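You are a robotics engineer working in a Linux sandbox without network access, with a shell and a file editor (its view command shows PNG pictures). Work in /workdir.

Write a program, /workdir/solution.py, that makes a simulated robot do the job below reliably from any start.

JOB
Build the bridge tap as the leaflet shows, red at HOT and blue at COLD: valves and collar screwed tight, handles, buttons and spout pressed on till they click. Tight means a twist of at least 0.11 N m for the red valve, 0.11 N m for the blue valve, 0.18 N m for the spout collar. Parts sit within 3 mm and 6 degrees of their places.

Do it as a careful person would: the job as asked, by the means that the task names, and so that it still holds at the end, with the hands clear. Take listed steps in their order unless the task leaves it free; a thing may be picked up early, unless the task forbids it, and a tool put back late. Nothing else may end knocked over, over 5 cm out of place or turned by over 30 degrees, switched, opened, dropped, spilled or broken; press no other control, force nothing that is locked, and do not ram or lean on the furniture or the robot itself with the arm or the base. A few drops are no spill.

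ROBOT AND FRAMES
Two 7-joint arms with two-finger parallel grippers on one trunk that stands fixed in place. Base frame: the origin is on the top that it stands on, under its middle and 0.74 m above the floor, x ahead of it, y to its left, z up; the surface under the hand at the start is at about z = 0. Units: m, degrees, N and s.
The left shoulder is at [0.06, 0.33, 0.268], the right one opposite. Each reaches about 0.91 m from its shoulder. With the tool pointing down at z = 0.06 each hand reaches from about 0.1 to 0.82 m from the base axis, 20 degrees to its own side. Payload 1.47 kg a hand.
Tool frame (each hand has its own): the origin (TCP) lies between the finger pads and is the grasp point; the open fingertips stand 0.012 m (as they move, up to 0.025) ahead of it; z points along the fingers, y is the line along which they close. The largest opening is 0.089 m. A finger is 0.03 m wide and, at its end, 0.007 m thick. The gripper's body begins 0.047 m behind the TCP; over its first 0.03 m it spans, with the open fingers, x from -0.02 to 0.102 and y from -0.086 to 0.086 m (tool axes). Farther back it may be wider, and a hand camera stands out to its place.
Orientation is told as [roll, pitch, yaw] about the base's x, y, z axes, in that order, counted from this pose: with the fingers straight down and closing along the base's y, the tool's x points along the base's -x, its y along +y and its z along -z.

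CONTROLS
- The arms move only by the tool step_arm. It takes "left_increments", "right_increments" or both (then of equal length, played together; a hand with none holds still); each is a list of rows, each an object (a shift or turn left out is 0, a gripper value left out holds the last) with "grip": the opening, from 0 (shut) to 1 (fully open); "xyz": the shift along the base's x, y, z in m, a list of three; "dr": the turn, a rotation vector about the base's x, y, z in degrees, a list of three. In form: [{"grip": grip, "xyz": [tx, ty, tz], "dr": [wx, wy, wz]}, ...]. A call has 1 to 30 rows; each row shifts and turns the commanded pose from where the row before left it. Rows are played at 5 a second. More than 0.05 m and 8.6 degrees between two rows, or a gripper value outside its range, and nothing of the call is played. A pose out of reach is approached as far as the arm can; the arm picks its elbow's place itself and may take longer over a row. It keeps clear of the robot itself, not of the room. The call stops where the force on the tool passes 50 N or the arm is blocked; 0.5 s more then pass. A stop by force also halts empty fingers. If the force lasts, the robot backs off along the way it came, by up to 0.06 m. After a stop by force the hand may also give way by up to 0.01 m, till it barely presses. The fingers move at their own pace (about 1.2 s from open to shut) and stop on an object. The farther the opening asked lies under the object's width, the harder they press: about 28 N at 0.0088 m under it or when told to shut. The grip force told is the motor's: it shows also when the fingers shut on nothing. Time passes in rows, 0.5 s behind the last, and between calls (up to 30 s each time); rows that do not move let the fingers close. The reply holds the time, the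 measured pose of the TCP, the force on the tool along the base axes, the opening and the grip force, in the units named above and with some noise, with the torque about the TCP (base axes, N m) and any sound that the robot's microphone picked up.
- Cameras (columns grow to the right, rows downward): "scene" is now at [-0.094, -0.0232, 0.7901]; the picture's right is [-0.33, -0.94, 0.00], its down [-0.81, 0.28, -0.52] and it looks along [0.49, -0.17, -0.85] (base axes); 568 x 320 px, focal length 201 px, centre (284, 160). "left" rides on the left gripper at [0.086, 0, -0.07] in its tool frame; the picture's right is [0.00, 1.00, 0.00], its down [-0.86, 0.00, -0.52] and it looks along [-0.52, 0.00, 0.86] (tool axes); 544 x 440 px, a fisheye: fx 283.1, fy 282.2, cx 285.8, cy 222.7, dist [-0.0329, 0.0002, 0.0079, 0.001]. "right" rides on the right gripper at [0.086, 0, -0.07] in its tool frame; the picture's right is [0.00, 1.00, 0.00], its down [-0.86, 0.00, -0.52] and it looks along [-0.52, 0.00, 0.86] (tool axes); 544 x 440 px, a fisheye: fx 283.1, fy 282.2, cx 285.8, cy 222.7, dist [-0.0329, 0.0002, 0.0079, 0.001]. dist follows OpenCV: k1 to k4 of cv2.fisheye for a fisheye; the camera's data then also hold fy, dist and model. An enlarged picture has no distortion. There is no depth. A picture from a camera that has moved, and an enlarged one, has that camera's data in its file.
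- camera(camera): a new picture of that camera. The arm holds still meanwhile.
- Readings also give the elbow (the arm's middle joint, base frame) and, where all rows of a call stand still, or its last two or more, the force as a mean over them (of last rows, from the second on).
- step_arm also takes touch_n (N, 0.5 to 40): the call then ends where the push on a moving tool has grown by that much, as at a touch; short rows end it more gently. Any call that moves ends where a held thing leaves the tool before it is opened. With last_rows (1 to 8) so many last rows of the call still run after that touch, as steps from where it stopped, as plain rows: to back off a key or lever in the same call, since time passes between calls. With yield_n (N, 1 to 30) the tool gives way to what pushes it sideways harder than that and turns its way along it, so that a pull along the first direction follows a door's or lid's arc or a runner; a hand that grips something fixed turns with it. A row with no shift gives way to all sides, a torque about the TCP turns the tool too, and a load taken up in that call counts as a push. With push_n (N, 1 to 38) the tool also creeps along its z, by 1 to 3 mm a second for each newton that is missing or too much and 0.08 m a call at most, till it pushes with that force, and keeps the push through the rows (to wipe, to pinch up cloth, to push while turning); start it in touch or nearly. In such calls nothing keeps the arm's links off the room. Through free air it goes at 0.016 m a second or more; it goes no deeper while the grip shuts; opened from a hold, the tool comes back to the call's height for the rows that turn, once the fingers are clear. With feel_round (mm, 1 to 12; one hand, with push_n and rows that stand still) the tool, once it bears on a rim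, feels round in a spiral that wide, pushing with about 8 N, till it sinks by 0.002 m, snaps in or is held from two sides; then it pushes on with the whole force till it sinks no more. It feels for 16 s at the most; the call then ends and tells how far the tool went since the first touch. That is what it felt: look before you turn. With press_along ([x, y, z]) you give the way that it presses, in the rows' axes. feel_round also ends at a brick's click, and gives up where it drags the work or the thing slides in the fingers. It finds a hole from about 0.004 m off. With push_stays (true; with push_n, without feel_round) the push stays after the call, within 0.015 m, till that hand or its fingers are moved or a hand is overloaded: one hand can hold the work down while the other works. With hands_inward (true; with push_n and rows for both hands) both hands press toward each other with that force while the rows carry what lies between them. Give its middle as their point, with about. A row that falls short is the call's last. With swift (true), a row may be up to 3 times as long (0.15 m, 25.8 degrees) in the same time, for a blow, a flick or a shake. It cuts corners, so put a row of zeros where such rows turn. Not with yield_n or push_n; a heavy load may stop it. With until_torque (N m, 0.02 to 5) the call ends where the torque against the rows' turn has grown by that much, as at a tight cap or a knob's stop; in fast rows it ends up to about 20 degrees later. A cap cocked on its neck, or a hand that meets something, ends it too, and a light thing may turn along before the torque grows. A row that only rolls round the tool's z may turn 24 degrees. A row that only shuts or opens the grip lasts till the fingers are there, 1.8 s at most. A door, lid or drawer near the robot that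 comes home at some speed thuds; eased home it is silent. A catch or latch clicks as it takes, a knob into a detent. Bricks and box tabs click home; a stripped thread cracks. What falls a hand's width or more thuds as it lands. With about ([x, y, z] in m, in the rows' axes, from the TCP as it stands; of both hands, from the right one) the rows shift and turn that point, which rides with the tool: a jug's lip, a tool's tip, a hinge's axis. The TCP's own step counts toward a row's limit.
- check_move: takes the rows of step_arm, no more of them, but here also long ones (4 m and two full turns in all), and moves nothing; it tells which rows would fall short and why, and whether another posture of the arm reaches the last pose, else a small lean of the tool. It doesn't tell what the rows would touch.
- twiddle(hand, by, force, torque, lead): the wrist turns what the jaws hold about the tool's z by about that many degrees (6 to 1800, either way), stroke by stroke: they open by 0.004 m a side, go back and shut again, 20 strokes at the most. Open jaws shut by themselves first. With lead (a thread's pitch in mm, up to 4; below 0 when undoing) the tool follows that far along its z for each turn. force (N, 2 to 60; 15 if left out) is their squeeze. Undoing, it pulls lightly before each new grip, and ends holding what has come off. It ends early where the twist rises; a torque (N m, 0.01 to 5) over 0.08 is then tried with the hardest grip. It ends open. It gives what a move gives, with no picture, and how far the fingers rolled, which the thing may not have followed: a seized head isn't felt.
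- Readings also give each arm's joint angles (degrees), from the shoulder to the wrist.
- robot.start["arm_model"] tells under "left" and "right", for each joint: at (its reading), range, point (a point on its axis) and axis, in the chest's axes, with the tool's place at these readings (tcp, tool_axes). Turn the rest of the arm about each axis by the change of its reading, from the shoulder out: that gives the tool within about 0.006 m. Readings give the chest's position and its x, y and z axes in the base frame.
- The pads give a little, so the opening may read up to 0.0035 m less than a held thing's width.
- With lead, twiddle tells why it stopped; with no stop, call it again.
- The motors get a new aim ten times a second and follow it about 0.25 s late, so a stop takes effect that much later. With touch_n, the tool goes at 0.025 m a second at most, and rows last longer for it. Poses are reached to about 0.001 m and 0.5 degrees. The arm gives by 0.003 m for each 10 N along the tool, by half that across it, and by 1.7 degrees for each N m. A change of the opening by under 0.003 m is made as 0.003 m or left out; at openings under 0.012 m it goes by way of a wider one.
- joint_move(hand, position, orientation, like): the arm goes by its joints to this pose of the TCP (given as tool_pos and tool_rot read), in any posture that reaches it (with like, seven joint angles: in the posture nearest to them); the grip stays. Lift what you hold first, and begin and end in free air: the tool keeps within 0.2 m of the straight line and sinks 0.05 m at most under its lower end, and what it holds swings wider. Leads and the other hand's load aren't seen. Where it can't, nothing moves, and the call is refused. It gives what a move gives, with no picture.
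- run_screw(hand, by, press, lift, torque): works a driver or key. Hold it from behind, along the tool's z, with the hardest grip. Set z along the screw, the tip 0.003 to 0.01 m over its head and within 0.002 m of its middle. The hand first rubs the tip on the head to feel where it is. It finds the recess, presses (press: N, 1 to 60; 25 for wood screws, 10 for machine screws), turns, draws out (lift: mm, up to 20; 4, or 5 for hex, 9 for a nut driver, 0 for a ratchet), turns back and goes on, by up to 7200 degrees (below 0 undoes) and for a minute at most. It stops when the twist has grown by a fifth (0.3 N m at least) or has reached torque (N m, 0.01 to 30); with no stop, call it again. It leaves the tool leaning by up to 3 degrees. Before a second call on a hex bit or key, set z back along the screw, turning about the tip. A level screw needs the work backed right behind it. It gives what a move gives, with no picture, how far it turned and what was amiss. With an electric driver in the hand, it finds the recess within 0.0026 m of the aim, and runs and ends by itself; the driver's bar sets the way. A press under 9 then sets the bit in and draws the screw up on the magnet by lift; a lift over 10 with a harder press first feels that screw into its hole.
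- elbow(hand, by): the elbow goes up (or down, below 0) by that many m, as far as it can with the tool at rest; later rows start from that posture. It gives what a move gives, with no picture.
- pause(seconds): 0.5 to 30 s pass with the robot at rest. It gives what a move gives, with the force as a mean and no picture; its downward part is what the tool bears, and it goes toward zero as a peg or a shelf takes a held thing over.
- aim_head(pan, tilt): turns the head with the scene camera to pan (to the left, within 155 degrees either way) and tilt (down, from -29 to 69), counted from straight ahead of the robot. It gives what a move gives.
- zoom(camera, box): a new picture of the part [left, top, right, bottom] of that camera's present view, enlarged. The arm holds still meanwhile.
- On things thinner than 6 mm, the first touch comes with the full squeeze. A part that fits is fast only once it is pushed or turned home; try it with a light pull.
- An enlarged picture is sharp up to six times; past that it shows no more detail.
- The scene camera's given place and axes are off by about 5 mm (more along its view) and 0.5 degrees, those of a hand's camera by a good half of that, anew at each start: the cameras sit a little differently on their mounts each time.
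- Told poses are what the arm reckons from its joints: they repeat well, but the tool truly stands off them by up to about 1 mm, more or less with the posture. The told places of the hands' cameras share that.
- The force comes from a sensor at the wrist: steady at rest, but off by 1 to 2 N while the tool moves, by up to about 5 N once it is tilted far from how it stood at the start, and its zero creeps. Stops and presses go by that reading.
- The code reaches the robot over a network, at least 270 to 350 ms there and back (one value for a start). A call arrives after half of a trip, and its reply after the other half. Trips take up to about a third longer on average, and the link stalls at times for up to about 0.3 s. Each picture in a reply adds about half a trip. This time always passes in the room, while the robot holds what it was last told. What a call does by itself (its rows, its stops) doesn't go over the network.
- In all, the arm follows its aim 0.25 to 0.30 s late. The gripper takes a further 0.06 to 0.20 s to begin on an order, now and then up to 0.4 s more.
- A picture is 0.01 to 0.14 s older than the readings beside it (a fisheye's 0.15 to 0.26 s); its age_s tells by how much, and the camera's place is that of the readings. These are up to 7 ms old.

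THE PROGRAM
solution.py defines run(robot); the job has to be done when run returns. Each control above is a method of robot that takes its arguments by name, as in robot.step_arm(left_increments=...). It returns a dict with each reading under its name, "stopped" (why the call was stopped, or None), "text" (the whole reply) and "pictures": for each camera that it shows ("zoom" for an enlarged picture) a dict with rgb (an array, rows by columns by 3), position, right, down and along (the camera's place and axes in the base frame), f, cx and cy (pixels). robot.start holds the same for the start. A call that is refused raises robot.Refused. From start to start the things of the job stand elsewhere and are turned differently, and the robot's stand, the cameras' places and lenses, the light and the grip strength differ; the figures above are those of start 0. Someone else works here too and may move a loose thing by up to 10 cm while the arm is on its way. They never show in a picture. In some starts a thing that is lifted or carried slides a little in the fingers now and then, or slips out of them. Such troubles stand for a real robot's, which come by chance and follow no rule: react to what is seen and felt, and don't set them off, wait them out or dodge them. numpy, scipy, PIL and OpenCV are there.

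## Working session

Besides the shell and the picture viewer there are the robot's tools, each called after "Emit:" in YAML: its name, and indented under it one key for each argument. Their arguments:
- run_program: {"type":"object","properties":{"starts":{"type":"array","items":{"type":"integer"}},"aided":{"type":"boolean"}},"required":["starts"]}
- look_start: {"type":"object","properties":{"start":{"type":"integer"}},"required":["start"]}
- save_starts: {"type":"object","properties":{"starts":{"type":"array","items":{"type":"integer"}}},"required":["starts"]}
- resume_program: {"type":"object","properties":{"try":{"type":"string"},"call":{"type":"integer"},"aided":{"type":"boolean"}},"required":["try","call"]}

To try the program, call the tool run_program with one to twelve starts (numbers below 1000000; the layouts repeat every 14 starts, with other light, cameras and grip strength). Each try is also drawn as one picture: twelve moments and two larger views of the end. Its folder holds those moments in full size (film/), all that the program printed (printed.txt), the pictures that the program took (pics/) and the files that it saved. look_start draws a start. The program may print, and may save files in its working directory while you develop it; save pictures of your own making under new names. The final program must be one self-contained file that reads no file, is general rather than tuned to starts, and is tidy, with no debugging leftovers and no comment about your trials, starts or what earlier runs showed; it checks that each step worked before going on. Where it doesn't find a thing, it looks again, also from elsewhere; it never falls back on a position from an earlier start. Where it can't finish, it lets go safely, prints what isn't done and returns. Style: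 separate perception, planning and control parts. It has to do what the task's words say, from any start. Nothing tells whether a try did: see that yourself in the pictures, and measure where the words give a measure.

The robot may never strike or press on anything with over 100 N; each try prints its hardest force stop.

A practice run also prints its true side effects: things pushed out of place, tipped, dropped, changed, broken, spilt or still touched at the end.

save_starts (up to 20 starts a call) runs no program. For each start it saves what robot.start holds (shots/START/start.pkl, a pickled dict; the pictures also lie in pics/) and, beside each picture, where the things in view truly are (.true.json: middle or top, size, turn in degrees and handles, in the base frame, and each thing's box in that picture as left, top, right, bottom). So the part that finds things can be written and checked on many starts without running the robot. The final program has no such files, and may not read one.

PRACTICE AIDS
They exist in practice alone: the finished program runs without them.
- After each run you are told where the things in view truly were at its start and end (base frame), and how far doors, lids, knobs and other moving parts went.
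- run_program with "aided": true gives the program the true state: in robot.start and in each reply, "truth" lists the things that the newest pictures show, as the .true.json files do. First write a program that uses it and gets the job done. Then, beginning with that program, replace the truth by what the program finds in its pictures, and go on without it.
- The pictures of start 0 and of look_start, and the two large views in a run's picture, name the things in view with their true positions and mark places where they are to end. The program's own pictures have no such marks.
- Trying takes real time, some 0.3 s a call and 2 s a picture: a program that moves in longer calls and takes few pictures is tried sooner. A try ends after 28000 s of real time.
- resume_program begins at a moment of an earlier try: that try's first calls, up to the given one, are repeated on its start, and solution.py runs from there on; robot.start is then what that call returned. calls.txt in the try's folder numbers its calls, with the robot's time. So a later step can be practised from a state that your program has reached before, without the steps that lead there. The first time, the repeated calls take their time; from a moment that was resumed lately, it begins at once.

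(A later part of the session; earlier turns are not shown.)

```bash
cd /workdir && cat src/d_zworld.py src/b_parts.py
```

```text
def share_seen(view, thing, others):
    """How much of the side that a thing turns to a view is in sight."""
    points, _, areas = shown(view, *thing.screen, 7)
    index = unhidden(view, apply(thing.place, points), [other.screen for other in others if other is not thing])
    return areas[index].sum() / max(areas.sum(), 1e-9)


def overlap(a, b):
    """Whether two things cannot both be where they are thought to be."""
    return any(one.kind.shape.holds(apply(inverse(one.place) @ two.place, two.kind.shape.skin[0][::7]), 0).mean() > 0.2
               for one, two in ((a, b), (b, a)) if one.kind is not two.kind.bed)


def in_fingers(view, thing, tool):
    """A part moved to where a view shows it between the fingers, and the share of its edges that agree.

    It has most likely kept its pose, but it may have slid and swung about the pads, and rolled a little.
    The smaller it is, the less its size in the picture tells of how far away it is.
    """
    kind, shape, (x, y, z), guesses = thing.kind, thing.kind.shape, tool[:3, :3].T, []
    pads = pose(apply(tool, (0, 0, fingertip(kind.holds[0].width) - 0.01)))
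    sight, rolls = unit(pads[:3, 3] - view.eye), (0, -6, 6, -12, 12) if kind is HANDLE else (0,)
    slides = np.array(list(itertools.product(range(-6, 7), range(-8, 9), range(-1, 2)))) * (0.0015, 0.0015, 0.06)
    motions = nudged(pads, np.c_[slides[:, :2] @ (x, z), np.outer(slides[:, 2], y)]) @ inverse(pads)
    shifts = (np.cross(y, sight) * 0.002, y * 0.0005, sight * min(2.5 * shape.radius ** 2, 0.002))

    def fitted(T):
        turns = [y * 3, x * (2 if kind is HANDLE else 0.7), z * 0.7] + [T[:3, 2] * 10] * (kind.period == 60)
        for reaches in ((0.002, 0.0012), (0.0012, 0.0008, 0.0005)):
            trace = Trace(view, shape, T)
            T, share = fit([trace], *freed(T, shifts, turns, apply(inverse(T), pads[:3, 3])), reaches)
        step = difference(T @ pose(shape.middle), thing.place @ pose(shape.middle))
        unlikely = (0.003 * min(np.degrees(np.linalg.norm(step[3:])), 25) + 3 * min(np.linalg.norm(step[:3]), 0.012)
                    + 0.3 / shape.radius * min(abs(step[:3] @ sight), 0.003))
        return trace.support(T, 0.0004).mean() + 0.3 * share - unlikely if len(trace) else 0.0, share, T

    for swing, roll in itertools.product(range(-60, 61, 10), rolls):
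        T = nudged(pads, np.r_[0, 0, 0, np.radians(swing * y + roll * x)]) @ inverse(pads) @ thing.place
        trace, unlikely = Trace(view, shape, T, most=120), 0.003 * min(np.hypot(swing, roll), 25)
        if len(trace) >= 20:
            support = trace.support(motions @ T, 0.0006).mean(1) - np.linalg.norm(slides * (6, 6, 0.1), axis=1)
            guesses.append((support.max() - unlikely, motions[support.argmax()] @ T))
    starts = [thing.place] + [T for _, T in sorted(guesses, key=lambda guess: -guess[0])[:4]]
    best = max(map(fitted, starts), key=lambda found: found[0])
    off = (best[2] @ pose(shape.middle))[:3, 3] - thing.middle
    deeper = [fitted(shifted(best[2], sight * depth)) for depth in (-0.0025, 0.0025, -off @ sight)]
    _, share, T = max([best, *deeper], key=lambda found: found[0])
    return Thing(kind, T), share


class World:
    """What is known of the table and of the things on it.

    loose holds the blocks and the parts that lie about, mounted the parts on the tap by their seats,
    unsure a part that may be on its seat, and fallen the kinds that may not be standing as they were set out.
    """

    def __init__(self, table):
        self.table, self.tap, self.leaflet, self.hot = table, None, None, 0
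        self.loose, self.mounted, self.unsure, self.fallen = [], {}, [], set()

    @property
    def built(self):
        return [self.tap, *self.mounted.values()] if self.tap else []

    @property
    def fixed(self):
        return self.built + ([self.leaflet] if self.leaflet else [])

    @property
    def things(self):
        return self.fixed + self.loose

    def blocks(self, without=None):
        likely = self.unsure + [thing for thing in self.loose if thing.trust > 0.3 or thing.kind is SPOUT]
        return self.table.blocks() + blocks_of(thing for thing in self.fixed + likely if thing is not without)

    def needed(self, kind):
        """How many things of a kind are not on the tap yet."""
        return kind.count - sum(seat.kind is kind for seat in self.mounted)

    def known(self, kind):
        """The loose things of a kind, the most trusted first."""
        return sorted((thing for thing in self.loose if thing.kind is kind), key=lambda thing: -thing.trust)

    def missing(self):
        return [kind for kind in BLOCKS + PARTS if len(self.known(kind)) < self.needed(kind)]

    def upset(self, thing):
        """Whether a thing may be resting in a way that one view cannot tell from another."""
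        return thing.kind in self.fallen and bool(thing.kind.falls)

    def forget(self, thing):
        self.loose = [other for other in self.loose if other is not thing]

    def seat_pose(self, seat, height):
        """The pose of a part on its seat, turned as on the leaflet, with its foot at a height."""
        return self.tap.place @ pose((0, seat.side * self.hot * PILLAR_SPACING, height), spin(UP, 180))

    def learn_ground(self, view):
        """Tells a view the tone of the table; false if it shows too little of it."""
        cells = self.table.cells(np.clip(view.eye[2] / 30, 0.005, 0.02))
        cells = cells[view.sees(view.project(cells))]
        cells = cells[::1 + len(cells) // 1000]
        cells = cells[unhidden(view, cells, [thing.screen for thing in self.things])]
        if len(cells) >= 15:
            view.ground = view.commonest_tone(view.project(cells))
        return view.ground is not None

    def find_fixtures(self, views):
        """Looks for the tap and the leaflet in several views at once."""
        evidences, found = [Evidence(view, self.table) for view in views], []

        def merit(thing):
            ratings = [rate(evidence, thing) for evidence in evidences]
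            return sum(rating.merit for rating in ratings if rating.seen > 0.3 and rating.edges > 0.35)

        for kind, slacks in ((TAP, (0.012,)), (LEAFLET, (0.04, 0.012))):
            guesses = sightings(evidences, kind, kind.rests, self.table, [])[:4]
            things = [refined(views, sharpened(evidences, guess), found, slacks) for _, guess in guesses]
            best = max(things, key=merit, default=None)
            if best is None or merit(best) <= 0:
                return
            found.append(best)
            for evidence in evidences:
                evidence.add(best)
        self.tap, self.leaflet = found
        self.read_labels(views)

    def read_labels(self, views):
        self.tap.place, self.hot = labelled(views, self.tap)

    def update(self, view):
        """Takes in what a view shows of the loose things; gives those that it bears out."""
        if not self.learn_ground(view):
            return []
        evidence, kept, guesses = Evidence(view, self.table, self.fixed), [], []
        for thing in self.loose:
            seen = share_seen(view, thing, self.things)
            if seen > 0.75:
                guesses.append(thing)
            elif seen < 0.3 or not 0 < rate(evidence, thing).colour < 0.3:
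                kept.append(thing)
        for thing in kept:
            if thing.trust > 1 or thing.kind in BLOCKS:
                evidence.add(thing)
        won = []
        for kinds in (BLOCKS, PARTS):
            found = [(np.inf, thing) for thing in guesses if thing.kind in kinds]
            for kind in (kind for kind in kinds if self.needed(kind)):
                rests = kind.rests + (kind.falls if kind in self.fallen else ())
                found += sightings([evidence], kind, rests, self.table, evidence.things)
            won += winners(evidence, found)
        for kind in (kind for kind in PARTS if kind in self.fallen and kind.falls):
            if sum(thing.kind is kind for thing in evidence.things) < kind.count:
                won += strays(evidence, kind, self.table)
        won = [new for new in won if not any(old.trust > new.trust and overlap(old, new) for old in kept)]
        faint = [old for old in guesses if old.trust > 0.6 and rate(evidence, old).news > 0.25]
        kept += [Thing(old.kind, old.place, old.trust - 0.6) for old in faint]
        self.loose = won + [old for old in kept if not any(overlap(old, new) for new in won)]
        return won

    def reconsider(self, views, thing):
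        """Puts in the place of a thing that may have fallen what close views make of it; gives that, or None.

        It takes views from several sides to tell how the thing rests: a single one only tells where.
        """
        self.loose = [other for other in self.loose if other.kind is not thing.kind or not overlap(other, thing)]
        evidences, new = [Evidence(view, self.table, self.things) for view in views if self.learn_ground(view)], None
        if len(views) > 1 and evidences:
            new = examined(evidences, thing)
        elif evidences:
            new = snapped(evidences[0], thing)
            new = Thing(new.kind, new.place, thing.trust) if rate(evidences[0], new).fair else None
        self.loose += [new] if new else []
        return new

    def align(self, view, seat, screens=()):
        """Moves the tap, and what is on it, to where a close view of a seat shows it.

        Gives by how much higher it seems in this view, and the share of its edges that agree.
        """
        frame, screens = self.seat_pose(seat, seat.mouth), [thing.screen for thing in self.things] + list(screens)
        traces = [Trace(view, *thing.screen, screens, frame, 400 if thing is self.tap else 150) for thing in self.built]
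        traces = [trace for trace in traces if len(trace)]
        count, fits = sum(map(len, traces)), []
        if count < 25:
            return 0.0, 0.0
        for height in (-2, 0, 2):
            steps = np.array(list(itertools.product(range(-5, 6), range(-5, 6), [height], [0], [0], [0]))) * MM
            T = best_supported(traces, nudged(frame, steps), 0.0006, 10 * np.linalg.norm(steps, axis=1) * count)
            for reaches in ((0.002, 0.0012, 0.0008), (0.0008, 0.0005), (0.0005, 0.0004)):
                T, share = fit(traces, *freed(T, np.diag((0.004, 0.004, 0.0015)), np.diag((0.2, 0.2, 0.07))), reaches)
            sharp = sum(trace.support(T, 0.0002).sum() for trace in traces) / count
            fits.append((sharp - 10 * np.linalg.norm((T - frame)[:3, 3]), share, T))
        _, share, T = max(fits, key=lambda found: found[0])
        if share <= 0.4:
            return 0.0, share
        pivot, step = pose(frame[:3, 3]), difference(T, frame)
        motion = nudged(pivot, step * (1, 1, 0, 0, 0, 1)) @ inverse(pivot)
        for thing in self.built:
            thing.place = motion @ thing.place
        return step[2], share

    def on_seat(self, view, seat, rise):
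        """The part as a close view shows it on its seat, upright or askew; None if it is not seen there."""
        leans = [np.radians(lean) * level(way) for lean in (9, 18, 27) for way in range(0, 360, 30)]
        thing, support = self.best_on_seat(view, seat, rise, [np.zeros(3)])
        bare = self.bareness(view, seat, rise)
        if max(support, bare) < 0.5:
            askew, better = self.best_on_seat(view, seat, rise, leans)
            if better > max(support + 0.1, 0.42):
                thing, support = askew, better
        return thing if support > np.clip(bare, 0.3, 0.55) else None

    def bareness(self, view, seat, rise):
        """How well a view bears out the edges of the tap that a part on its seat would hide."""
        screens = [(thing.kind.shape, raised(thing.place, rise)) for thing in self.built]
        place, support = self.seat_pose(seat, seat.rest + rise), []
        for screen in screens:
            trace = Trace(view, *screen, screens, place, most=2000)
            trace.keep(seat.kind.shape.hides(trace.points, apply(inverse(place), view.eye)))
            support += list(trace.support(place, 0.0006)) if len(trace) else []
        return np.mean(support) if len(support) >= 10 else 0.0

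    def best_on_seat(self, view, seat, rise, leans):
        shape, period, screens = seat.kind.shape, seat.kind.period, [thing.screen for thing in self.built]
        mouth, best = self.seat_pose(seat, seat.mouth + rise), (0.0, self.seat_pose(seat, seat.rest))
        turns = range(0, period, 15) if period < 360 else range(-45, 46, 15)
        slides = np.arange(-3, 4) * MM
        twists = np.radians(np.arange(-6, 7, 6 if period < 360 else 2) if period else [0])
        depths = np.arange(seat.mouth - seat.home, -0.004, -0.006)
        for lean, turn, depth in itertools.product(leans, turns or [0], depths):
            T = nudged(mouth, np.r_[0, 0, 0, lean]) @ pose(-UP * depth, spin(UP, turn))
            trace = Trace(view, shape, T, screens, most=150)
            if len(trace) >= 10:
                poses = nudged(T, np.array([np.outer(step, T[:3, 2]).ravel() for step in itertools.product(slides, twists)]))
                support = trace.support(poses, 0.0006).mean(1)
                best = max(best, (support.max(), poses[support.argmax()]), key=lambda found: found[0])
        T, slack = best[1], 1 if len(leans) == 1 else 4
        for _ in range(2):
            trace = Trace(view, shape, T, screens)
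            place = freed(T, np.diag((0.0003 * slack, 0.0003 * slack, 0.002)),
                          [(slack, 0, 0), (0, slack, 0)] + [UP * 3] * (period > 0))
            T = fit([trace], *place, (0.0015, 0.001, 0.0006))[0]
        return Thing(seat.kind, raised(T, -rise)), float(trace.support(T, 0.0006).mean()) if len(trace) else 0.0


def fingertip(gap):
    """How far the fingertips stand ahead of the TCP at an opening."""
    return float(np.sqrt(0.055 ** 2 - (gap / 2 - 0.009) ** 2) - 0.0302)


@functools.lru_cache(maxsize=64)
def fingers_shape(gap):
    """The ends of both fingers at an opening, in the tool frame."""
    half, tip, flat = gap / 2 / MM, fingertip(gap) / MM, turned((1, 0, 0), 90)
    layers = ((rectangle(-14.73, 14.73, tip - 38.5, tip - 1.15, 2.8), 0, 2),
              (rectangle(-16.1, 16.1, tip - 40, tip, 3.9), 2, 6.9),
              (rectangle(-8, 8, tip - 38, tip - 11.5), 6.9, 13.9))
    return Shape([Prism(face, side * (half + inner), side * (half + outer), flat, "dark")
                  for side in (-1, 1) for face, inner, outer in layers], 0.001)


def valve_shape(colour):
    return Shape([Lathe([(7.6, 0), (8.9, 1.4), (8.9, 20)], colour=colour),
                  Lathe([(13.88, 20), (13.88, 30.3)], sides=6, colour="brass"),
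                  Lathe([(9.4, 30.3), (9.4, 42)], colour=colour),
                  Lathe([(4, 42), (4, 65), (3, 66)], sides=24, colour="brass")])


def handle_shape():
    ball = [(5.65 * np.cos(a), 24.2 + 5.65 * np.sin(a)) for a in np.radians([-35, -10, 10, 30, 50, 70, 89])]
    arms = [Lathe([(3.6, 9), (3.6, 20)] + ball, sides=24,
                  place=turned(UP, 90 * k) @ pose((0, 0, 0.012), spin((0, 1, 0), 90))) for k in range(4)]
    return Shape([Lathe([(10, 0), (10, 22)], [(6.3, 0), (4.5, 1.8), (4.5, 11), (0, 11), (0, 16), (6.3, 16), (6.3, 20.75), (7.6, 22)])] + arms)


def button_shape(colour):
    return Shape([Lathe([(4.7, 0), (5.7, 1.3), (5.7, 5.6)], colour="brass"),
                  Lathe([(9.2, 5.6), (9.2, 13.6), (7.95, 15.5)], colour=colour)])


def shroud_shape():
    return Shape([Lathe([(19.6, 0), (19.6, 3), (18.5, 5.5), (18.5, 20.8), (16.9, 26), (14, 29.5), (9, 31)],
                        [(14.6, 0), (14.6, 19), (13, 22.5), (4.7, 27.5), (4.7, 31)])])


def bush_shape():
    return Shape([Lathe([(12.6, 0), (12.6, 15.5), (14.7, 15.5), (14.7, 25)], [(9.3, 0), (9.3, 23.8), (10.5, 25)],
                        colour="white")])


def collar_shape():
    return Shape([Lathe([(20.9, 0), (20.9, 25.3)], [(16.5, 0), (16.5, 19.5), (9.55, 19.5), (9.55, 23.6), (11.2, 25.3)])])


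def tube(points, radius):
    """A bent pipe along points given in mm."""
    points = np.array(points, float)
    return [Lathe([(radius, 0), (radius, np.linalg.norm(b - a))], sides=24, smooth=True,
                  place=pose(a * MM, axes_from(b - a, (0, 1, 0)))) for a, b in zip(points, points[1:])]


def spout_shape():
    bow = [(50 - 50 * np.cos(a), 0, 105.5 + 50 * np.sin(a)) for a in np.radians(np.arange(0, 181, 15))]
    return Shape([Lathe([(6.8, 0), (8.7, 2.6), (8.7, 30)], colour="brass"), Lathe([(13.4, 30), (13.4, 34), (11, 46)])]
                 + tube([(0, 0, 46)] + bow + [(100, 0, 92.5)], 10.95)
                 + [Lathe([(11.8, 78.5), (11.8, 92.5)], place=pose((0.1, 0, 0)))], 0.002)


def tap_shape():
    pieces = [Prism(rectangle(-50, 50, -145, 145), 0, 29.5),
              Lathe([(10.5, 76), (19, 84), (19, 117.4)], [(0, 76), (0, 100), (13, 100), (13, 117.4)]),
              Lathe([(16, 117.4), (16, 129.6)], [(13, 117.4), (13, 128.7), (14.4, 129.6)], colour="brass")]
    for side in (-1, 1):
        foot = pose((0, side * 0.09, 0))
        pieces += [Lathe([(26, 29.5), (26, 31.5), (12.8, 40.5), (12.8, 76)], place=foot),
                   Lathe([(12.8, 76), (20, 84), (20, 115)],
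                         [(0, 76), (0, 92), (9.55, 92), (9.55, 113.25), (11.15, 115)], place=foot),
                   Prism(rectangle(-48, -30, -21, 21), 29.4, 29.6, foot, "paper"),
                   Lathe([(10, 18), (10, 72)], sides=24, place=pose((0, 0, 0.094), spin((1, 0, 0), 90 * side)))]
    return Shape(pieces, 0.002)


def leaflet_shape():
    front = pose((-0.0965, 0, 0), spin((0, 1, 0), 29.7))
    return Shape([Prism(rectangle(0, 2, -210, 210), 0, 304, front, "paper"),
                  Prism(rectangle(-95, 97, -210, 210), 0, 2, colour="paper")], 0.005)


def mast_shape():
    """The robot's own camera mast, in the base frame."""
    lean = pose((-0.005, 0, 0.115), spin((0, 1, 0), -9.8))
    return Shape([Lathe([(54, 0), (54, 70)], colour="dark"), Lathe([(33, 70), (33, 95)], colour="dark"),
                  Prism(rectangle(-118, 71, -33, 33), 93, 119, colour="dark"),
                  Lathe([(23, 0), (23, 600)], place=lean, colour="dark"),
                  Lathe([(80, 590), (80, 740)], place=lean, colour="dark")], 0.02)


def stretch(*corners):
    """Points 1 mm apart along a line through corners given as (x, z) in mm."""
    corners = np.array([(x, 0, z) for x, z in corners], float)
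    return np.vstack([np.linspace(a, b, round(np.linalg.norm(b - a)), endpoint=False)
                      for a, b in zip(corners, corners[1:])] + [corners[-1]]) * MM


@dataclass(frozen=True, eq=False)
class Hold:
    """Where the fingers may take a part.

    The pads close on a line and must cover so many of its points; their opening is then between
    least and width. They close along the y of one of the frames, or square to the part's axis if there are none.
    A firm hold lets the part be pressed home in the fingers.
    """
    least: float
    width: float
    line: np.ndarray
    cover: int
    frames: tuple = ()
    firm: bool = True

    def fits(self, gap):
        """Whether fingers that have shut to this opening hold the part as they should."""
        return self.least - 0.004 < gap < self.width + 0.0025


def about_axis(*turns):
    return tuple(spin(UP, turn) for turn in turns)


@dataclass(eq=False)
class Kind:
    """A sort of thing.

    period is the turn about its axis after which it looks the same (0 if it is round), rests are
    the pairs of tilt (about y) and roll (about its axis) in which it is set out, and falls those
    in which it may lie after a fall. bed is the block that it may stand in; a block's hole is
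    where the foot of such a part is.
    """
    name: str
    shape: Shape
    period: float
    holds: tuple = ()
    rests: tuple = ((0, 0),)
    falls: tuple = ()
    count: int = 1
    bed: object = None
    hole: tuple = None

    @property
    def height(self):
        return self.shape.cloud[:, 2].max()

    @property
    def standoff(self):
        """How far the hand withdraws from a grasp before it is clear of the thing."""
        return float(np.clip(self.height, 0.05, 0.11))


@dataclass(eq=False)
class Thing:
    """A thing at a pose; trust tells how well it was seen there, and is above 1 if beyond doubt."""
    kind: Kind
    place: np.ndarray
    trust: float = 0.0

    @property
    def screen(self):
        return self.kind.shape, self.place

    @property
    def middle(self):
        return apply(self.place, self.kind.shape.middle)


@dataclass(eq=False)
class Seat:
    """Where a part goes on the tap: side is 1 at HOT, -1 at COLD and 0 between them.

    The heights are those of the part's foot when it is just clear of its seat, when the fingers take
    it no lower, when it rests loosely and when it is home. A screwed part has a pitch and the twist
    that makes it tight.
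    """
    kind: Kind
    side: int
    mouth: float
    carried: float
    rest: float
    home: float
    clicks: bool = False
    pitch: float = 0.0
    tight: float = 0.0

    @property
    def name(self):
        return self.kind.name + ("", " at HOT", " at COLD")[self.side]


MAST = mast_shape()
TAP = Kind("tap", tap_shape(), 180)
LEAFLET = Kind("leaflet", leaflet_shape(), 360)
VALVE_BLOCK = Kind("valve block", Shape([Prism(rectangle(-55, 55, -25, 25), 0, 20)], 0.003), 180,
                   hole=(0.028, 0, 0.008))
SPOUT_BLOCK = Kind("spout block", Shape([Prism(rectangle(-60, 60, -35, 35), 0, 40)], 0.003), 180,
                   hole=(0.031, 0, 0.01))
BY_HEXAGON = Hold(0.024, 0.0278, stretch((0, 20.5), (0, 29.5)), 6, about_axis(*range(0, 360, 15)))
BY_THREAD = Hold(0.0178, 0.0178, stretch((0, 2), (0, 19)), 6)
BY_ENDS = Hold(0.064, 0.067, np.outer((0, 0.066), UP), 2,
               tuple(spin(UP, 30 + turn) @ spin((1, 0, 0), 90 + skew + flip)
                     for turn in (0, 60, 120) for skew in (0, -7, 7, -14, 14, -21, 21) for flip in (0, 180)))
BY_HEAD = Hold(0.019, 0.019, stretch((0, 8), (0, 14)), 4, firm=False)
BY_FLANGE = Hold(0.03, 0.03, stretch((0, 16), (0, 25)), 6)
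BY_SLEEVE = Hold(0.0252, 0.03, stretch((0, 1), (0, 15)), 9)
BY_BALLS = Hold(0.044, 0.0455, stretch((0, 11), (0, 13)), 3, about_axis(45, 135, 225, 315))
BY_TIPS = Hold(0.0597, 0.0597, stretch((0, 11), (0, 13)), 3, about_axis(0, 90, 180, 270))
BY_PIPE = Hold(0.022, 0.022, stretch((0, 45), (0, 110), (3.8, 129), (14.6, 145.4), (31, 156)), 20,
               about_axis(0, 90, 180, 270))
RED_VALVE, BLUE_VALVE = (Kind(f"{colour} valve", valve_shape(colour), 60, (BY_HEXAGON, BY_ENDS, BY_THREAD),
                              rests=((0, 0), (90, 30)), bed=VALVE_BLOCK) for colour in ("red", "blue"))
RED_BUTTON, BLUE_BUTTON = (Kind(f"{colour} index button", button_shape(colour), 0, (BY_HEAD,),
                                falls=((48, 0), (90, 0), (180, 0))) for colour in ("red", "blue"))
SHROUD = Kind("valve shroud", shroud_shape(), 0, (Hold(0.037, 0.0375, stretch((0, 7), (0, 21)), 9),),
              falls=((93, 0), (180, 0)), count=2)
HANDLE = Kind("cross handle", handle_shape(), 90, (BY_BALLS, BY_TIPS), falls=((180, 0),), count=2)
BUSH = Kind("nylon bush", bush_shape(), 0, (BY_FLANGE, BY_SLEEVE), falls=((81, 0), (180, 0)))
COLLAR = Kind("spout collar", collar_shape(), 0, (Hold(0.0412, 0.0418, stretch((0, 1), (0, 25)), 12),),
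              falls=((90, 0), (180, 0)))
SPOUT = Kind("swan neck spout", spout_shape(), 360, (BY_PIPE,), falls=((90, 90), (90, -90)), bed=SPOUT_BLOCK)
BLOCKS = (SPOUT_BLOCK, VALVE_BLOCK)
PARTS = (SPOUT, RED_VALVE, BLUE_VALVE, HANDLE, COLLAR, SHROUD, BUSH, RED_BUTTON, BLUE_BUTTON)
PILLAR_SPACING = 0.09
SUMMIT = np.array([0.05, 0, 0.1555])
LABEL = np.array([-0.039, PILLAR_SPACING, 0.03])

# The steps of the leaflet, in its order.
SEATS = (Seat(RED_VALVE, 1, 0.115, 0.108, 0.101, 0.095, pitch=0.002, tight=0.11),
         Seat(BLUE_VALVE, -1, 0.115, 0.108, 0.101, 0.095, pitch=0.002, tight=0.11),
         Seat(SHROUD, 1, 0.161, 0.116, 0.115, 0.115),
         Seat(SHROUD, -1, 0.161, 0.116, 0.115, 0.115),
         Seat(HANDLE, 1, 0.161, 0.151, 0.151, 0.1498, clicks=True),
         Seat(HANDLE, -1, 0.161, 0.151, 0.151, 0.1498, clicks=True),
         Seat(RED_BUTTON, 1, 0.172, 0.1685, 0.1682, 0.167, clicks=True),
         Seat(BLUE_BUTTON, -1, 0.172, 0.1685, 0.1682, 0.167, clicks=True),
         Seat(BUSH, 0, 0.1296, 0.119, 0.114, 0.114),
         Seat(COLLAR, 0, 0.139, 0.1245, 0.1245, 0.12, pitch=0.0015, tight=0.18),
         Seat(SPOUT, 0, 0.1453, 0.1165, 0.1165, 0.1155, clicks=True))
```

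```bash
cd /workdir && cat src/g_grasp.py src/f_plan.py
```

```text
HOVER = 0.05
OVERSHOOT = 0.0015


def shows_spigot(grasps):
    """At which grasps of the spout the hand's camera sees the spigot."""
    spigot = UP * 0.012
    local = np.einsum("ni,nij->nj", spigot - grasps[:, :3, 3], grasps[:, :3, :3])
    ahead = unit(local - MOUNT[:3, 3]) @ MOUNT[:3, 2] > np.cos(np.radians(38))
    return (ahead & ~blocked(MOUNT[:3, 3], local, hand_cover(BY_PIPE.width))
            & ~blocked(spigot, apply(grasps, MOUNT[None, :3, 3])[:, 0], cover_of(SPOUT.shape, np.eye(4))))


@functools.lru_cache(maxsize=None)
def grasps_of(hold, fine):
    """Tool poses in a part's frame, their costs, and for each the number of its direction."""
    tip, line, found = fingertip(hold.width), hold.line, []
    anchors = line[12::12] if hold is BY_PIPE else line.mean(0, keepdims=True)
    depths = (2.5, 4, 6, 8.5, 12, 16) if fine else (4, 6, 8.5, 12, 16, 22)
    across, tilts = range(-15, 16, 3) if fine else (0, -6, 6, -11, 11), range(-165, 181, 15)
    if hold is BY_BALLS:
        depths, across, tilts = (6.5, 8.5), (0,), (0, -10, 10, 170, 180, 190)
    offsets = np.array([(x * MM, 0, depth * MM - tip) for depth in depths for x in across])
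    frames = hold.frames or about_axis(*range(0, 360, 6 if fine else 20))
    for way, (frame, tilt) in enumerate(itertools.product(frames, tilts)):
        axes = frame @ TOOL_DOWN @ spin((0, 1, 0), tilt)
        places = (anchors[:, None] + offsets @ axes.T).reshape(-1, 3)
        x, y, z = np.moveaxis((line - places[:, None]) @ axes, 2, 0)
        on = (np.abs(x) < 0.0135) & (np.abs(y) < hold.width / 2 + 0.001) & (z < tip - 0.002) & (z > tip - 0.036)
        count = np.maximum(on.sum(1), 1)
        edge = np.maximum((z * on).sum(1) / count - tip + 0.008, 0) + 0.3 * np.abs((x * on).sum(1)) / count
        costs = 1 - np.minimum(count, 24) / min(len(line), 24) + 60 * edge + 2 * np.tile(offsets[:, 2] + tip, len(anchors))
        poses = np.tile(pose(axes=axes), (len(places), 1, 1))
        poses[:, :3, 3] = places
        if hold is BY_PIPE:
            costs += 6 * ~shows_spigot(poses)
        good = on.sum(1) >= hold.cover
        found.append((poses[good], costs[good], np.full(good.sum(), way)))
    return [np.concatenate(column) for column in zip(*found)]


def backed(tool, distance):
    """A pose on the way by which the open hand comes to a grasp and withdraws from it."""
    return shifted(tool, distance * unit(UP - tool[:3, 2]))


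def pickable(thing, hold, fine):
    """The grasps of a thing that come from above, with their costs and directions."""
    grasps, costs, ways = grasps_of(hold, fine)
    tools = thing.place @ grasps
    slopes = np.abs(tools[:, 2, :3])
    lowest = tools[:, 2, 3] - slopes @ (0.012, hold.width / 2 + 0.008, fingertip(hold.width))
    good = (tools[:, 2, 2] < -0.45) & (slopes[:, 1] < (0.75 if fine and thing.place[2, 2] < 0.7 else 0.3)) & (lowest > 0)
    return grasps[good], (costs + 2.5 * (1 + tools[:, 2, 2]) + 4 * slopes[:, 1])[good], ways[good]


def tightness(space, tools, standoff):
    """The cost of how near the gripper comes to things at these grasps and on its way to them and away."""
    costs, ways = np.zeros(len(tools)), unit(UP - tools[:, :3, 2])
    for shifts in [ways * distance for distance in np.linspace(0, standoff, round(standoff / 0.02) + 1)] + [UP * 0.025]:
        free, moved = np.isfinite(costs), tools.copy()
        moved[:, :3, 3] += shifts
        if free.any():
            room = space.hand_clearance(moved[free])
            costs[free] = np.maximum(costs[free], np.where(room > 0, 300 * np.maximum(0.004 - room, 0), np.inf))
    return costs


def pick_chain(tool, kind):
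    return [backed(tool, kind.standoff), tool, raised(tool, HOVER)]


def place_chain(tool, kind, rise):
    return [raised(tool, rise), raised(tool, rise / 2), tool, backed(tool, kind.standoff)]


@dataclass
class Transfer:
    """A way to take a thing and put it elsewhere: the grasp, the posture to begin from, the opening and the goals."""
    cost: float = np.inf
    hold: Hold = None
    grasp: np.ndarray = None
    posture: np.ndarray = None
    gap: float = 0.0
    goals: np.ndarray = None


def lean_costs(goals, grasps):
    """For each goal and grasp, the cost of holding the tool other than pointing down; it may not point up."""
    slope = goals[:, 2, :3] @ grasps[:, :3, 2].T
    return np.where(slope < 0.1, 1 + slope, np.inf)


def plan_placing(space, now, kind, grasp, goals, rise):
    """Of the goals for a held part, the best one, the posture above it and the cost."""
    leans = lean_costs(goals, grasp[None])[:, 0]
    goals = goals[leans < leans.min() + 0.02]
    goals = goals[space.hand_clearance(goals @ grasp) > 0] if len(goals) else goals
    for batch in (goals[k::1 + len(goals) // 10] for k in range(min(len(goals), 1 + len(goals) // 10))):
        postures, costs = space.postures([place_chain(T @ grasp, kind, rise) for T in batch], now)
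        if np.isfinite(costs).any():
            return batch[costs.argmin()], postures[costs.argmin()], costs.min()
    return None, None, np.inf


def plan_transfer(space, laden, now, thing, hold, goals, rise, fine):
    """A good way for an arm to take a thing to one of some poses; laden is its free space once it has the thing."""
    best, tried = Transfer(), 0
    grasps, costs, ways = pickable(thing, hold, fine)
    if len(grasps) == 0 or len(goals) == 0:
        return best
    costs = costs + lean_costs(goals, grasps).min(0)
    costs[~space.within_reach(thing.place @ grasps)] = np.inf
    lowest = {way: costs[ways == way].min() for way in np.unique(ways[np.isfinite(costs)])}
    queue = sorted(lowest, key=lowest.get)
    for batch in (queue[k:k + 18] for k in range(0, len(queue), 18)):
        if lowest[batch[0]] + 1 > best.cost or tried >= 12:
            break
        index = np.flatnonzero(np.isin(ways, batch))
        costs[index] += tightness(space, thing.place @ grasps[index], thing.kind.standoff)
        index = index[np.argsort(costs[index])][:np.isfinite(costs[index]).sum()]
        leaders = index[np.unique(ways[index], return_index=True)[1]]
        postures, efforts = space.postures([pick_chain(thing.place @ grasps[i], thing.kind) for i in leaders], now)
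        for k in np.argsort(costs[leaders] + efforts)[:np.isfinite(efforts).sum()]:
            if costs[leaders[k]] + efforts[k] + 0.6 > best.cost or tried >= (3 if best.hold else 12):
                break
            fitting = (i for i in index[ways[index] == ways[leaders[k]]]
                       if laden.hand_clearance(goals[lean_costs(goals, grasps[[i]])[:, 0].argsort()[:24]] @ grasps[i]).max() > 0)
            i = next(fitting, None)
            if i is not None:
                tried += 1
                total = costs[i] + efforts[k] + plan_placing(laden, postures[k], thing.kind, grasps[i], goals, rise)[2]
                if total < best.cost:
                    best = Transfer(total, hold, grasps[i], postures[k], space.gap, goals)
    return best


def alike(kind, T):
    """The poses in which a part does as well as in this one."""
    return np.array([T @ turned(UP, turn) for turn in range(0, 360, kind.period if kind.period > 60 else 20)])


def free_spots(table, obstacles, near, feet, avoid, count=5):
    """Places on the table with room around them: close to a point, far from the robot's feet, not at one to avoid."""
    cells = table.cells(0.02)
    cells = cells[(table.inside(cells) > 0.1) & (np.linalg.norm((cells - avoid)[:, :2], axis=1) > 0.03)]
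    room = obstacles.clearance(np.c_[cells + UP * 0.02, np.zeros(len(cells))], 0.09)
    cramped = np.maximum(0.28 - cdist(cells[:, :2], feet[:, :2]), 0).sum(1)
    costs, spots = np.linalg.norm(cells - near, axis=1) + 4 * (0.09 - room) + 2 * cramped, []
    costs[room < 0.045] = np.inf
    while len(spots) < count and np.isfinite(costs).any():
        spots.append(cells[costs.argmin()])
        costs[np.linalg.norm(cells - spots[-1], axis=1) < 0.1] = np.inf
    return spots


def poses_at(shape, spots, turns, height=0.0005):
    """Poses in which a shape is just over the table at these spots, turned in these ways and about the vertical."""
    axes = [spin(UP, yaw) @ R for R in turns for yaw in range(0, 360, 45)]
    return np.array([settled(shape, pose(spot - R @ shape.middle, R), height) for spot in spots for R in axes])


def put_downs(kind, spots, height=0.0005):
    """Sets of poses in which a part may be let go on the table at these spots, the most useful first.

    A part that is let go on an edge tips over from there, onto its foot or its side.
    """
    def tilted(tilt):
        return [(tilt, roll) for roll in range(30 * (kind.period == 60), 360 if tilt % 180 else 1, kind.period or 20)]

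    tilts = (0, 30, 60, 75, 180) if kind is HANDLE else (0, 30, 90, 105, 180) if kind.falls else (90,)
    for option in [kind.falls] if kind is SPOUT else map(tilted, tilts):
        yield poses_at(kind.shape, spots, [spin((0, 1, 0), tilt) @ spin(UP, roll) for tilt, roll in option], height)


def plan_drag(thing, obstacles, table):
    """For a thing that cannot be gripped where it is: its top, and the shifts that draw it clear, the best first."""
    points = apply(thing.place, thing.kind.shape.skin[0])
    upper = points[points[:, 2] > points[:, 2].max() - 0.001]
    top = np.r_[np.median(upper[:, :2], axis=0), upper[:, 2].max()]
    shifts = np.array([0.035 * level(way) for way in range(0, 360, 15)])
    spheres = np.pad(points[::3] + np.linspace(0, shifts, 8)[:, :, None], ((0, 0), (0, 0), (0, 0), (0, 1)))
    room = obstacles.clearance(spheres, 0.3).min(2)
    gains = room.mean(0) + 0.3 * np.minimum(table.inside(top + shifts), 0.15)
    return top, shifts[np.argsort(-gains)[:6]]


def from_above(T, height, gap):
    """The tool pointing down the axis of a thing at T, with its fingertips at a height above the foot."""
    return T @ pose(UP * (height + fingertip(gap)), TOOL_DOWN)


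def leant(place, leans, turns):
    """Axes of a tool over a thing at a pose: turned about its own z, and leant about the thing's y."""
    return [place[:3, :3] @ spin((0, 1, 0), lean) @ spin(UP, turn) @ TOOL_DOWN for lean in leans for turn in turns]


def touching(point, axes):
    """The pose of a tool with these axes whose shut fingertips touch a point from above."""
    tips = fingers_shape(0.0).cloud @ axes.T
    return pose(point - tips[tips[:, 2] < tips[:, 2].min() + 0.0002].mean(0), axes)


def plan_strokes(space, now, grips, standoff):
    """For turning a part by the last joint from one of these grips: the cost, the posture to begin from and the stroke."""
    postures, costs = space.postures([[raised(T, standoff), T] for T in grips], now, steady=True)
    for stroke in (240, 120, 60):
        for i in np.argsort(costs)[:np.isfinite(costs).sum()]:
            low = space.arm.solve(grips[i], postures[[i]])[0][0]
            sweep = np.outer(np.linspace(-stroke / 2, stroke / 2, stroke // 10 + 1), np.eye(7)[6]) * space.arm.roll
            if abs(low[6]) + stroke / 2 < 152 and space.clearance(np.vstack([low + sweep, postures[[i]] + sweep[0]])).min() > 0:
                return costs[i] + 240 / stroke, postures[i] + sweep[0], stroke
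    return np.inf, None, 0


class Space:
    """The free space of one arm while the other stands still. Clearances are net of safety margins.

    Elbow and hand stay above floor, for as long as it is not known what stands on the table.
    """

    def __init__(self, arm, other, blocks, gap, load=None, floor=-1.0):
        self.arm, self.obstacles, self.other, self.floor = arm, Obstacles(blocks + MAST.blocks), other, floor
        self.gap, self.hand = gap, hand_cover(gap) if load is None else np.vstack([hand_cover(gap), load])
        self.hand_margin = np.where(self.hand[:, 2] > -0.035, 0.001, 0.004)
        self.link = np.r_[arm.link, np.full(len(self.hand), 7)]
        self.cover = np.vstack([arm.cover, np.c_[apply(arm.home, self.hand[:, :3]), self.hand[:, 3]]])
        self.margin = np.r_[np.full(len(arm.link), 0.01), self.hand_margin]
        self.bulky = (self.cover[:, 3] > 0.009) | (np.arange(len(self.link)) % 4 == 0)

    def hand_clearance(self, tools):
        """The clearance of the gripper alone at these tool poses."""
        fixed, rooms = np.vstack([self.other, self.arm.cover[self.arm.link == 0]]), []
        for batch in np.array_split(tools, 1 + len(tools) // 200):
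            spheres = carried(self.hand, batch)
            rooms.append(np.minimum((self.obstacles.clearance(spheres) - self.hand_margin).min(1),
                                    between(spheres[:, self.bulky[len(self.arm.link):]], fixed) - OWN_MARGIN))
        return np.concatenate(rooms)

    def within_reach(self, tools):
        return np.linalg.norm(tools[..., :3, 3] - 0.25 * tools[..., :3, 2] - self.arm.shoulder, axis=-1) < 0.76

    def clearance(self, Q):
        spheres = place_cover(self.arm.frames(Q), self.cover, self.link)
        moving = self.link >= 2
        least = (self.obstacles.clearance(spheres[:, moving]) - self.margin[moving]).min(1)
        least = np.minimum(least, between(spheres[:, moving & self.bulky], self.other) - OWN_MARGIN)
        least = np.minimum(least, (spheres[..., 2] - spheres[..., 3])[:, self.link >= 3].min(1) - self.floor)
        for outer, inner in ((7, (0, 1, 2, 3, 4)), (6, (0, 1, 2)), (5, (0, 1)), (4, (0,))):
            a, b = spheres[:, (self.link == outer) & self.bulky], spheres[:, np.isin(self.link, inner)]
            least = np.minimum(least, between(a, b) - (OWN_MARGIN if outer >= 6 else 0.005))
        return least

    def narrowest(self, a, b, floor):
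        """The least clearance on the joints' straight way between two postures, or one that is under a floor."""
        way, least = np.linspace(a, b, 2 + int(np.abs(b - a) @ JOINT_SWEEP / 0.02)), np.inf
        for k in range(min(3, len(way))):
            if least >= floor:
                least = min(least, self.clearance(way[k::3]).min())
        return least

    def stepping_stones(self, start, goal):
        """Postures that are likely to help on a way: both ends lifted or drawn back, and poised ones between them."""
        ends, stones = np.array([start, goal]), []
        for end, T in zip(ends, self.arm.tool(ends)):
            inward = unit((self.arm.shoulder - T[:3, 3]) * (1, 1, 0))
            shifts = [UP * (height - T[2, 3]) for height in (0.15, 0.25, 0.35, 0.45) if height > T[2, 3]]
            shifts += [UP * 0.05, -0.05 * T[:3, 2], 0.1 * (UP - T[:3, 2]), 0.08 * (UP + inward)]
            postures, reached = self.arm.solve(np.array([shifted(T, shift) for shift in shifts]), [end] * len(shifts))
            stones += list(postures[reached])
        hubs = self.arm.poised(np.linspace(self.arm.bearing(start), self.arm.bearing(goal), 5))
        hubs[..., 6] = np.linspace(start[6], goal[6], 5)
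        return np.vstack([*stones, *hubs, np.linspace(start, goal, 5)[1:-1]])

    def route(self, start, goal, rng):
        """Postures from start to goal between which the joints can go straight, or None.

        The way is the shortest through a net of postures. Till the net holds one, it is widened at random
        and less clearance is asked for.
        """
        nodes, new, tested = np.array([start, goal]), self.stepping_stones(start, goal), {}
        for spread, wish in ((0.05, 15), (0.08, 15), (0.04, 8), (0.12, 8), (0.03, 2), (0.08, 2), (0.2, 2), (0.1, 2)):
            nodes = np.vstack([nodes, new[(self.arm.slack(new) > 3) & (self.clearance(new) > 0)]])
            way = self.shortest(nodes, wish * MM, tested)
            if way is not None:
                return way
            parents = np.r_[(0, 1) * 8, rng.integers(len(nodes), size=20)]
            new = nodes[parents] + rng.normal(0, spread, (len(parents), 7)) / JOINT_SWEEP
        return None

    def shortest(self, nodes, wish, tested):
        """The shortest way from the first node to the second, low links counting for more.

        It keeps as clear as is wished, or as its ends are. tested keeps the clearances of links between nodes.
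        """
        low, rooms = 30 * np.maximum(0.16 - self.arm.tool(nodes)[:, 2, 3], 0), self.clearance(nodes)
        lengths = 0.1 + cdist(nodes * JOINT_SWEEP, nodes * JOINT_SWEEP, "cityblock") * (1 + np.maximum.outer(low, low))
        tightest = np.minimum.outer(rooms, rooms)
        lengths[tightest < min(wish, *rooms[:2])] = np.inf
        need = np.minimum(wish, tightest - 0.002)
        for _ in range(120):
            for a, b in (link for link, room in tested.items() if room < need[link]):
                lengths[a, b] = lengths[b, a] = np.inf
            onward, way = dijkstra(lengths, indices=1, return_predecessors=True)[1], [0]
            if onward[0] < 0:
                break
            while way[-1] != 1:
                way.append(onward[way[-1]])
            for link in zip(way, way[1:]):
                if link not in tested:
                    tested[link] = self.narrowest(*nodes[list(link)], min(need[link], 0.002))
                if tested[link] < need[link]:
                    break
            else:
                return nodes[way]
        return None

    def postures(self, chains, now, steady=False):
        """For chains of tool poses (n x m x 4 x 4), the best posture to begin each with, and its cost.

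        With steady, the last joint is to be near the middle of its range.
        """
        chains = np.asarray(chains)
        costs, best = np.full(len(chains), np.inf), np.zeros((len(chains), 7))
        live = np.flatnonzero(self.within_reach(chains).all(1)) if len(chains) else []
        if len(live):
            live = live[self.hand_clearance(chains[live].reshape(-1, 4, 4)).reshape(len(live), -1).min(1) > 0]
        if len(live) == 0:
            return best, costs
        seeds = [np.vstack([now, self.arm.seeds(chains[i, 0])]) for i in live]
        owner = np.repeat(live, len(seeds[0]))
        Q, good = self.arm.solve(chains[owner, 0], np.vstack(seeds), rounds=24, ease=0.3)
        track, owner = Q[good, None], owner[good]
        for k in range(1, chains.shape[1]):
            Q, good = self.arm.solve(chains[owner, k], track[:, -1], rounds=8)
            good &= np.abs(Q - track[:, -1])[:, :6].max(1) < 35
            track, owner = np.concatenate([track, Q[:, None]], 1)[good], owner[good]
        good = self.arm.slack(track).min(1) > 6
        track, owner = track[good], owner[good]
        cost = self.arm.strain(track.reshape(-1, 7)).reshape(track.shape[:2]).mean(1)
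        cost += np.abs(track[:, 0] - now) @ JOINT_SWEEP * 0.25 + steady * np.abs(track[:, 0, 6]) / 60
        while (cost < costs[owner] - 0.1).any():
            order = np.argsort(cost)
            order = order[cost[order] < costs[owner[order]] - 0.1]
            next_ = order[np.unique(owner[order], return_index=True)[1]]
            room = self.clearance(track[next_].reshape(-1, 7)).reshape(len(next_), -1)
            total = cost[next_] + np.where(room > 0, 20 * np.maximum(0.015 - room, 0), np.inf).mean(1)
            better = total < costs[owner[next_]]
            best[owner[next_[better]]], costs[owner[next_[better]]] = track[next_[better], 0], total[better]
            for i in next_:
                cost[(owner == owner[i]) & (np.abs(track[:, 0] - track[i, 0]).max(1) < 8)] = np.inf
        return best, costs
```

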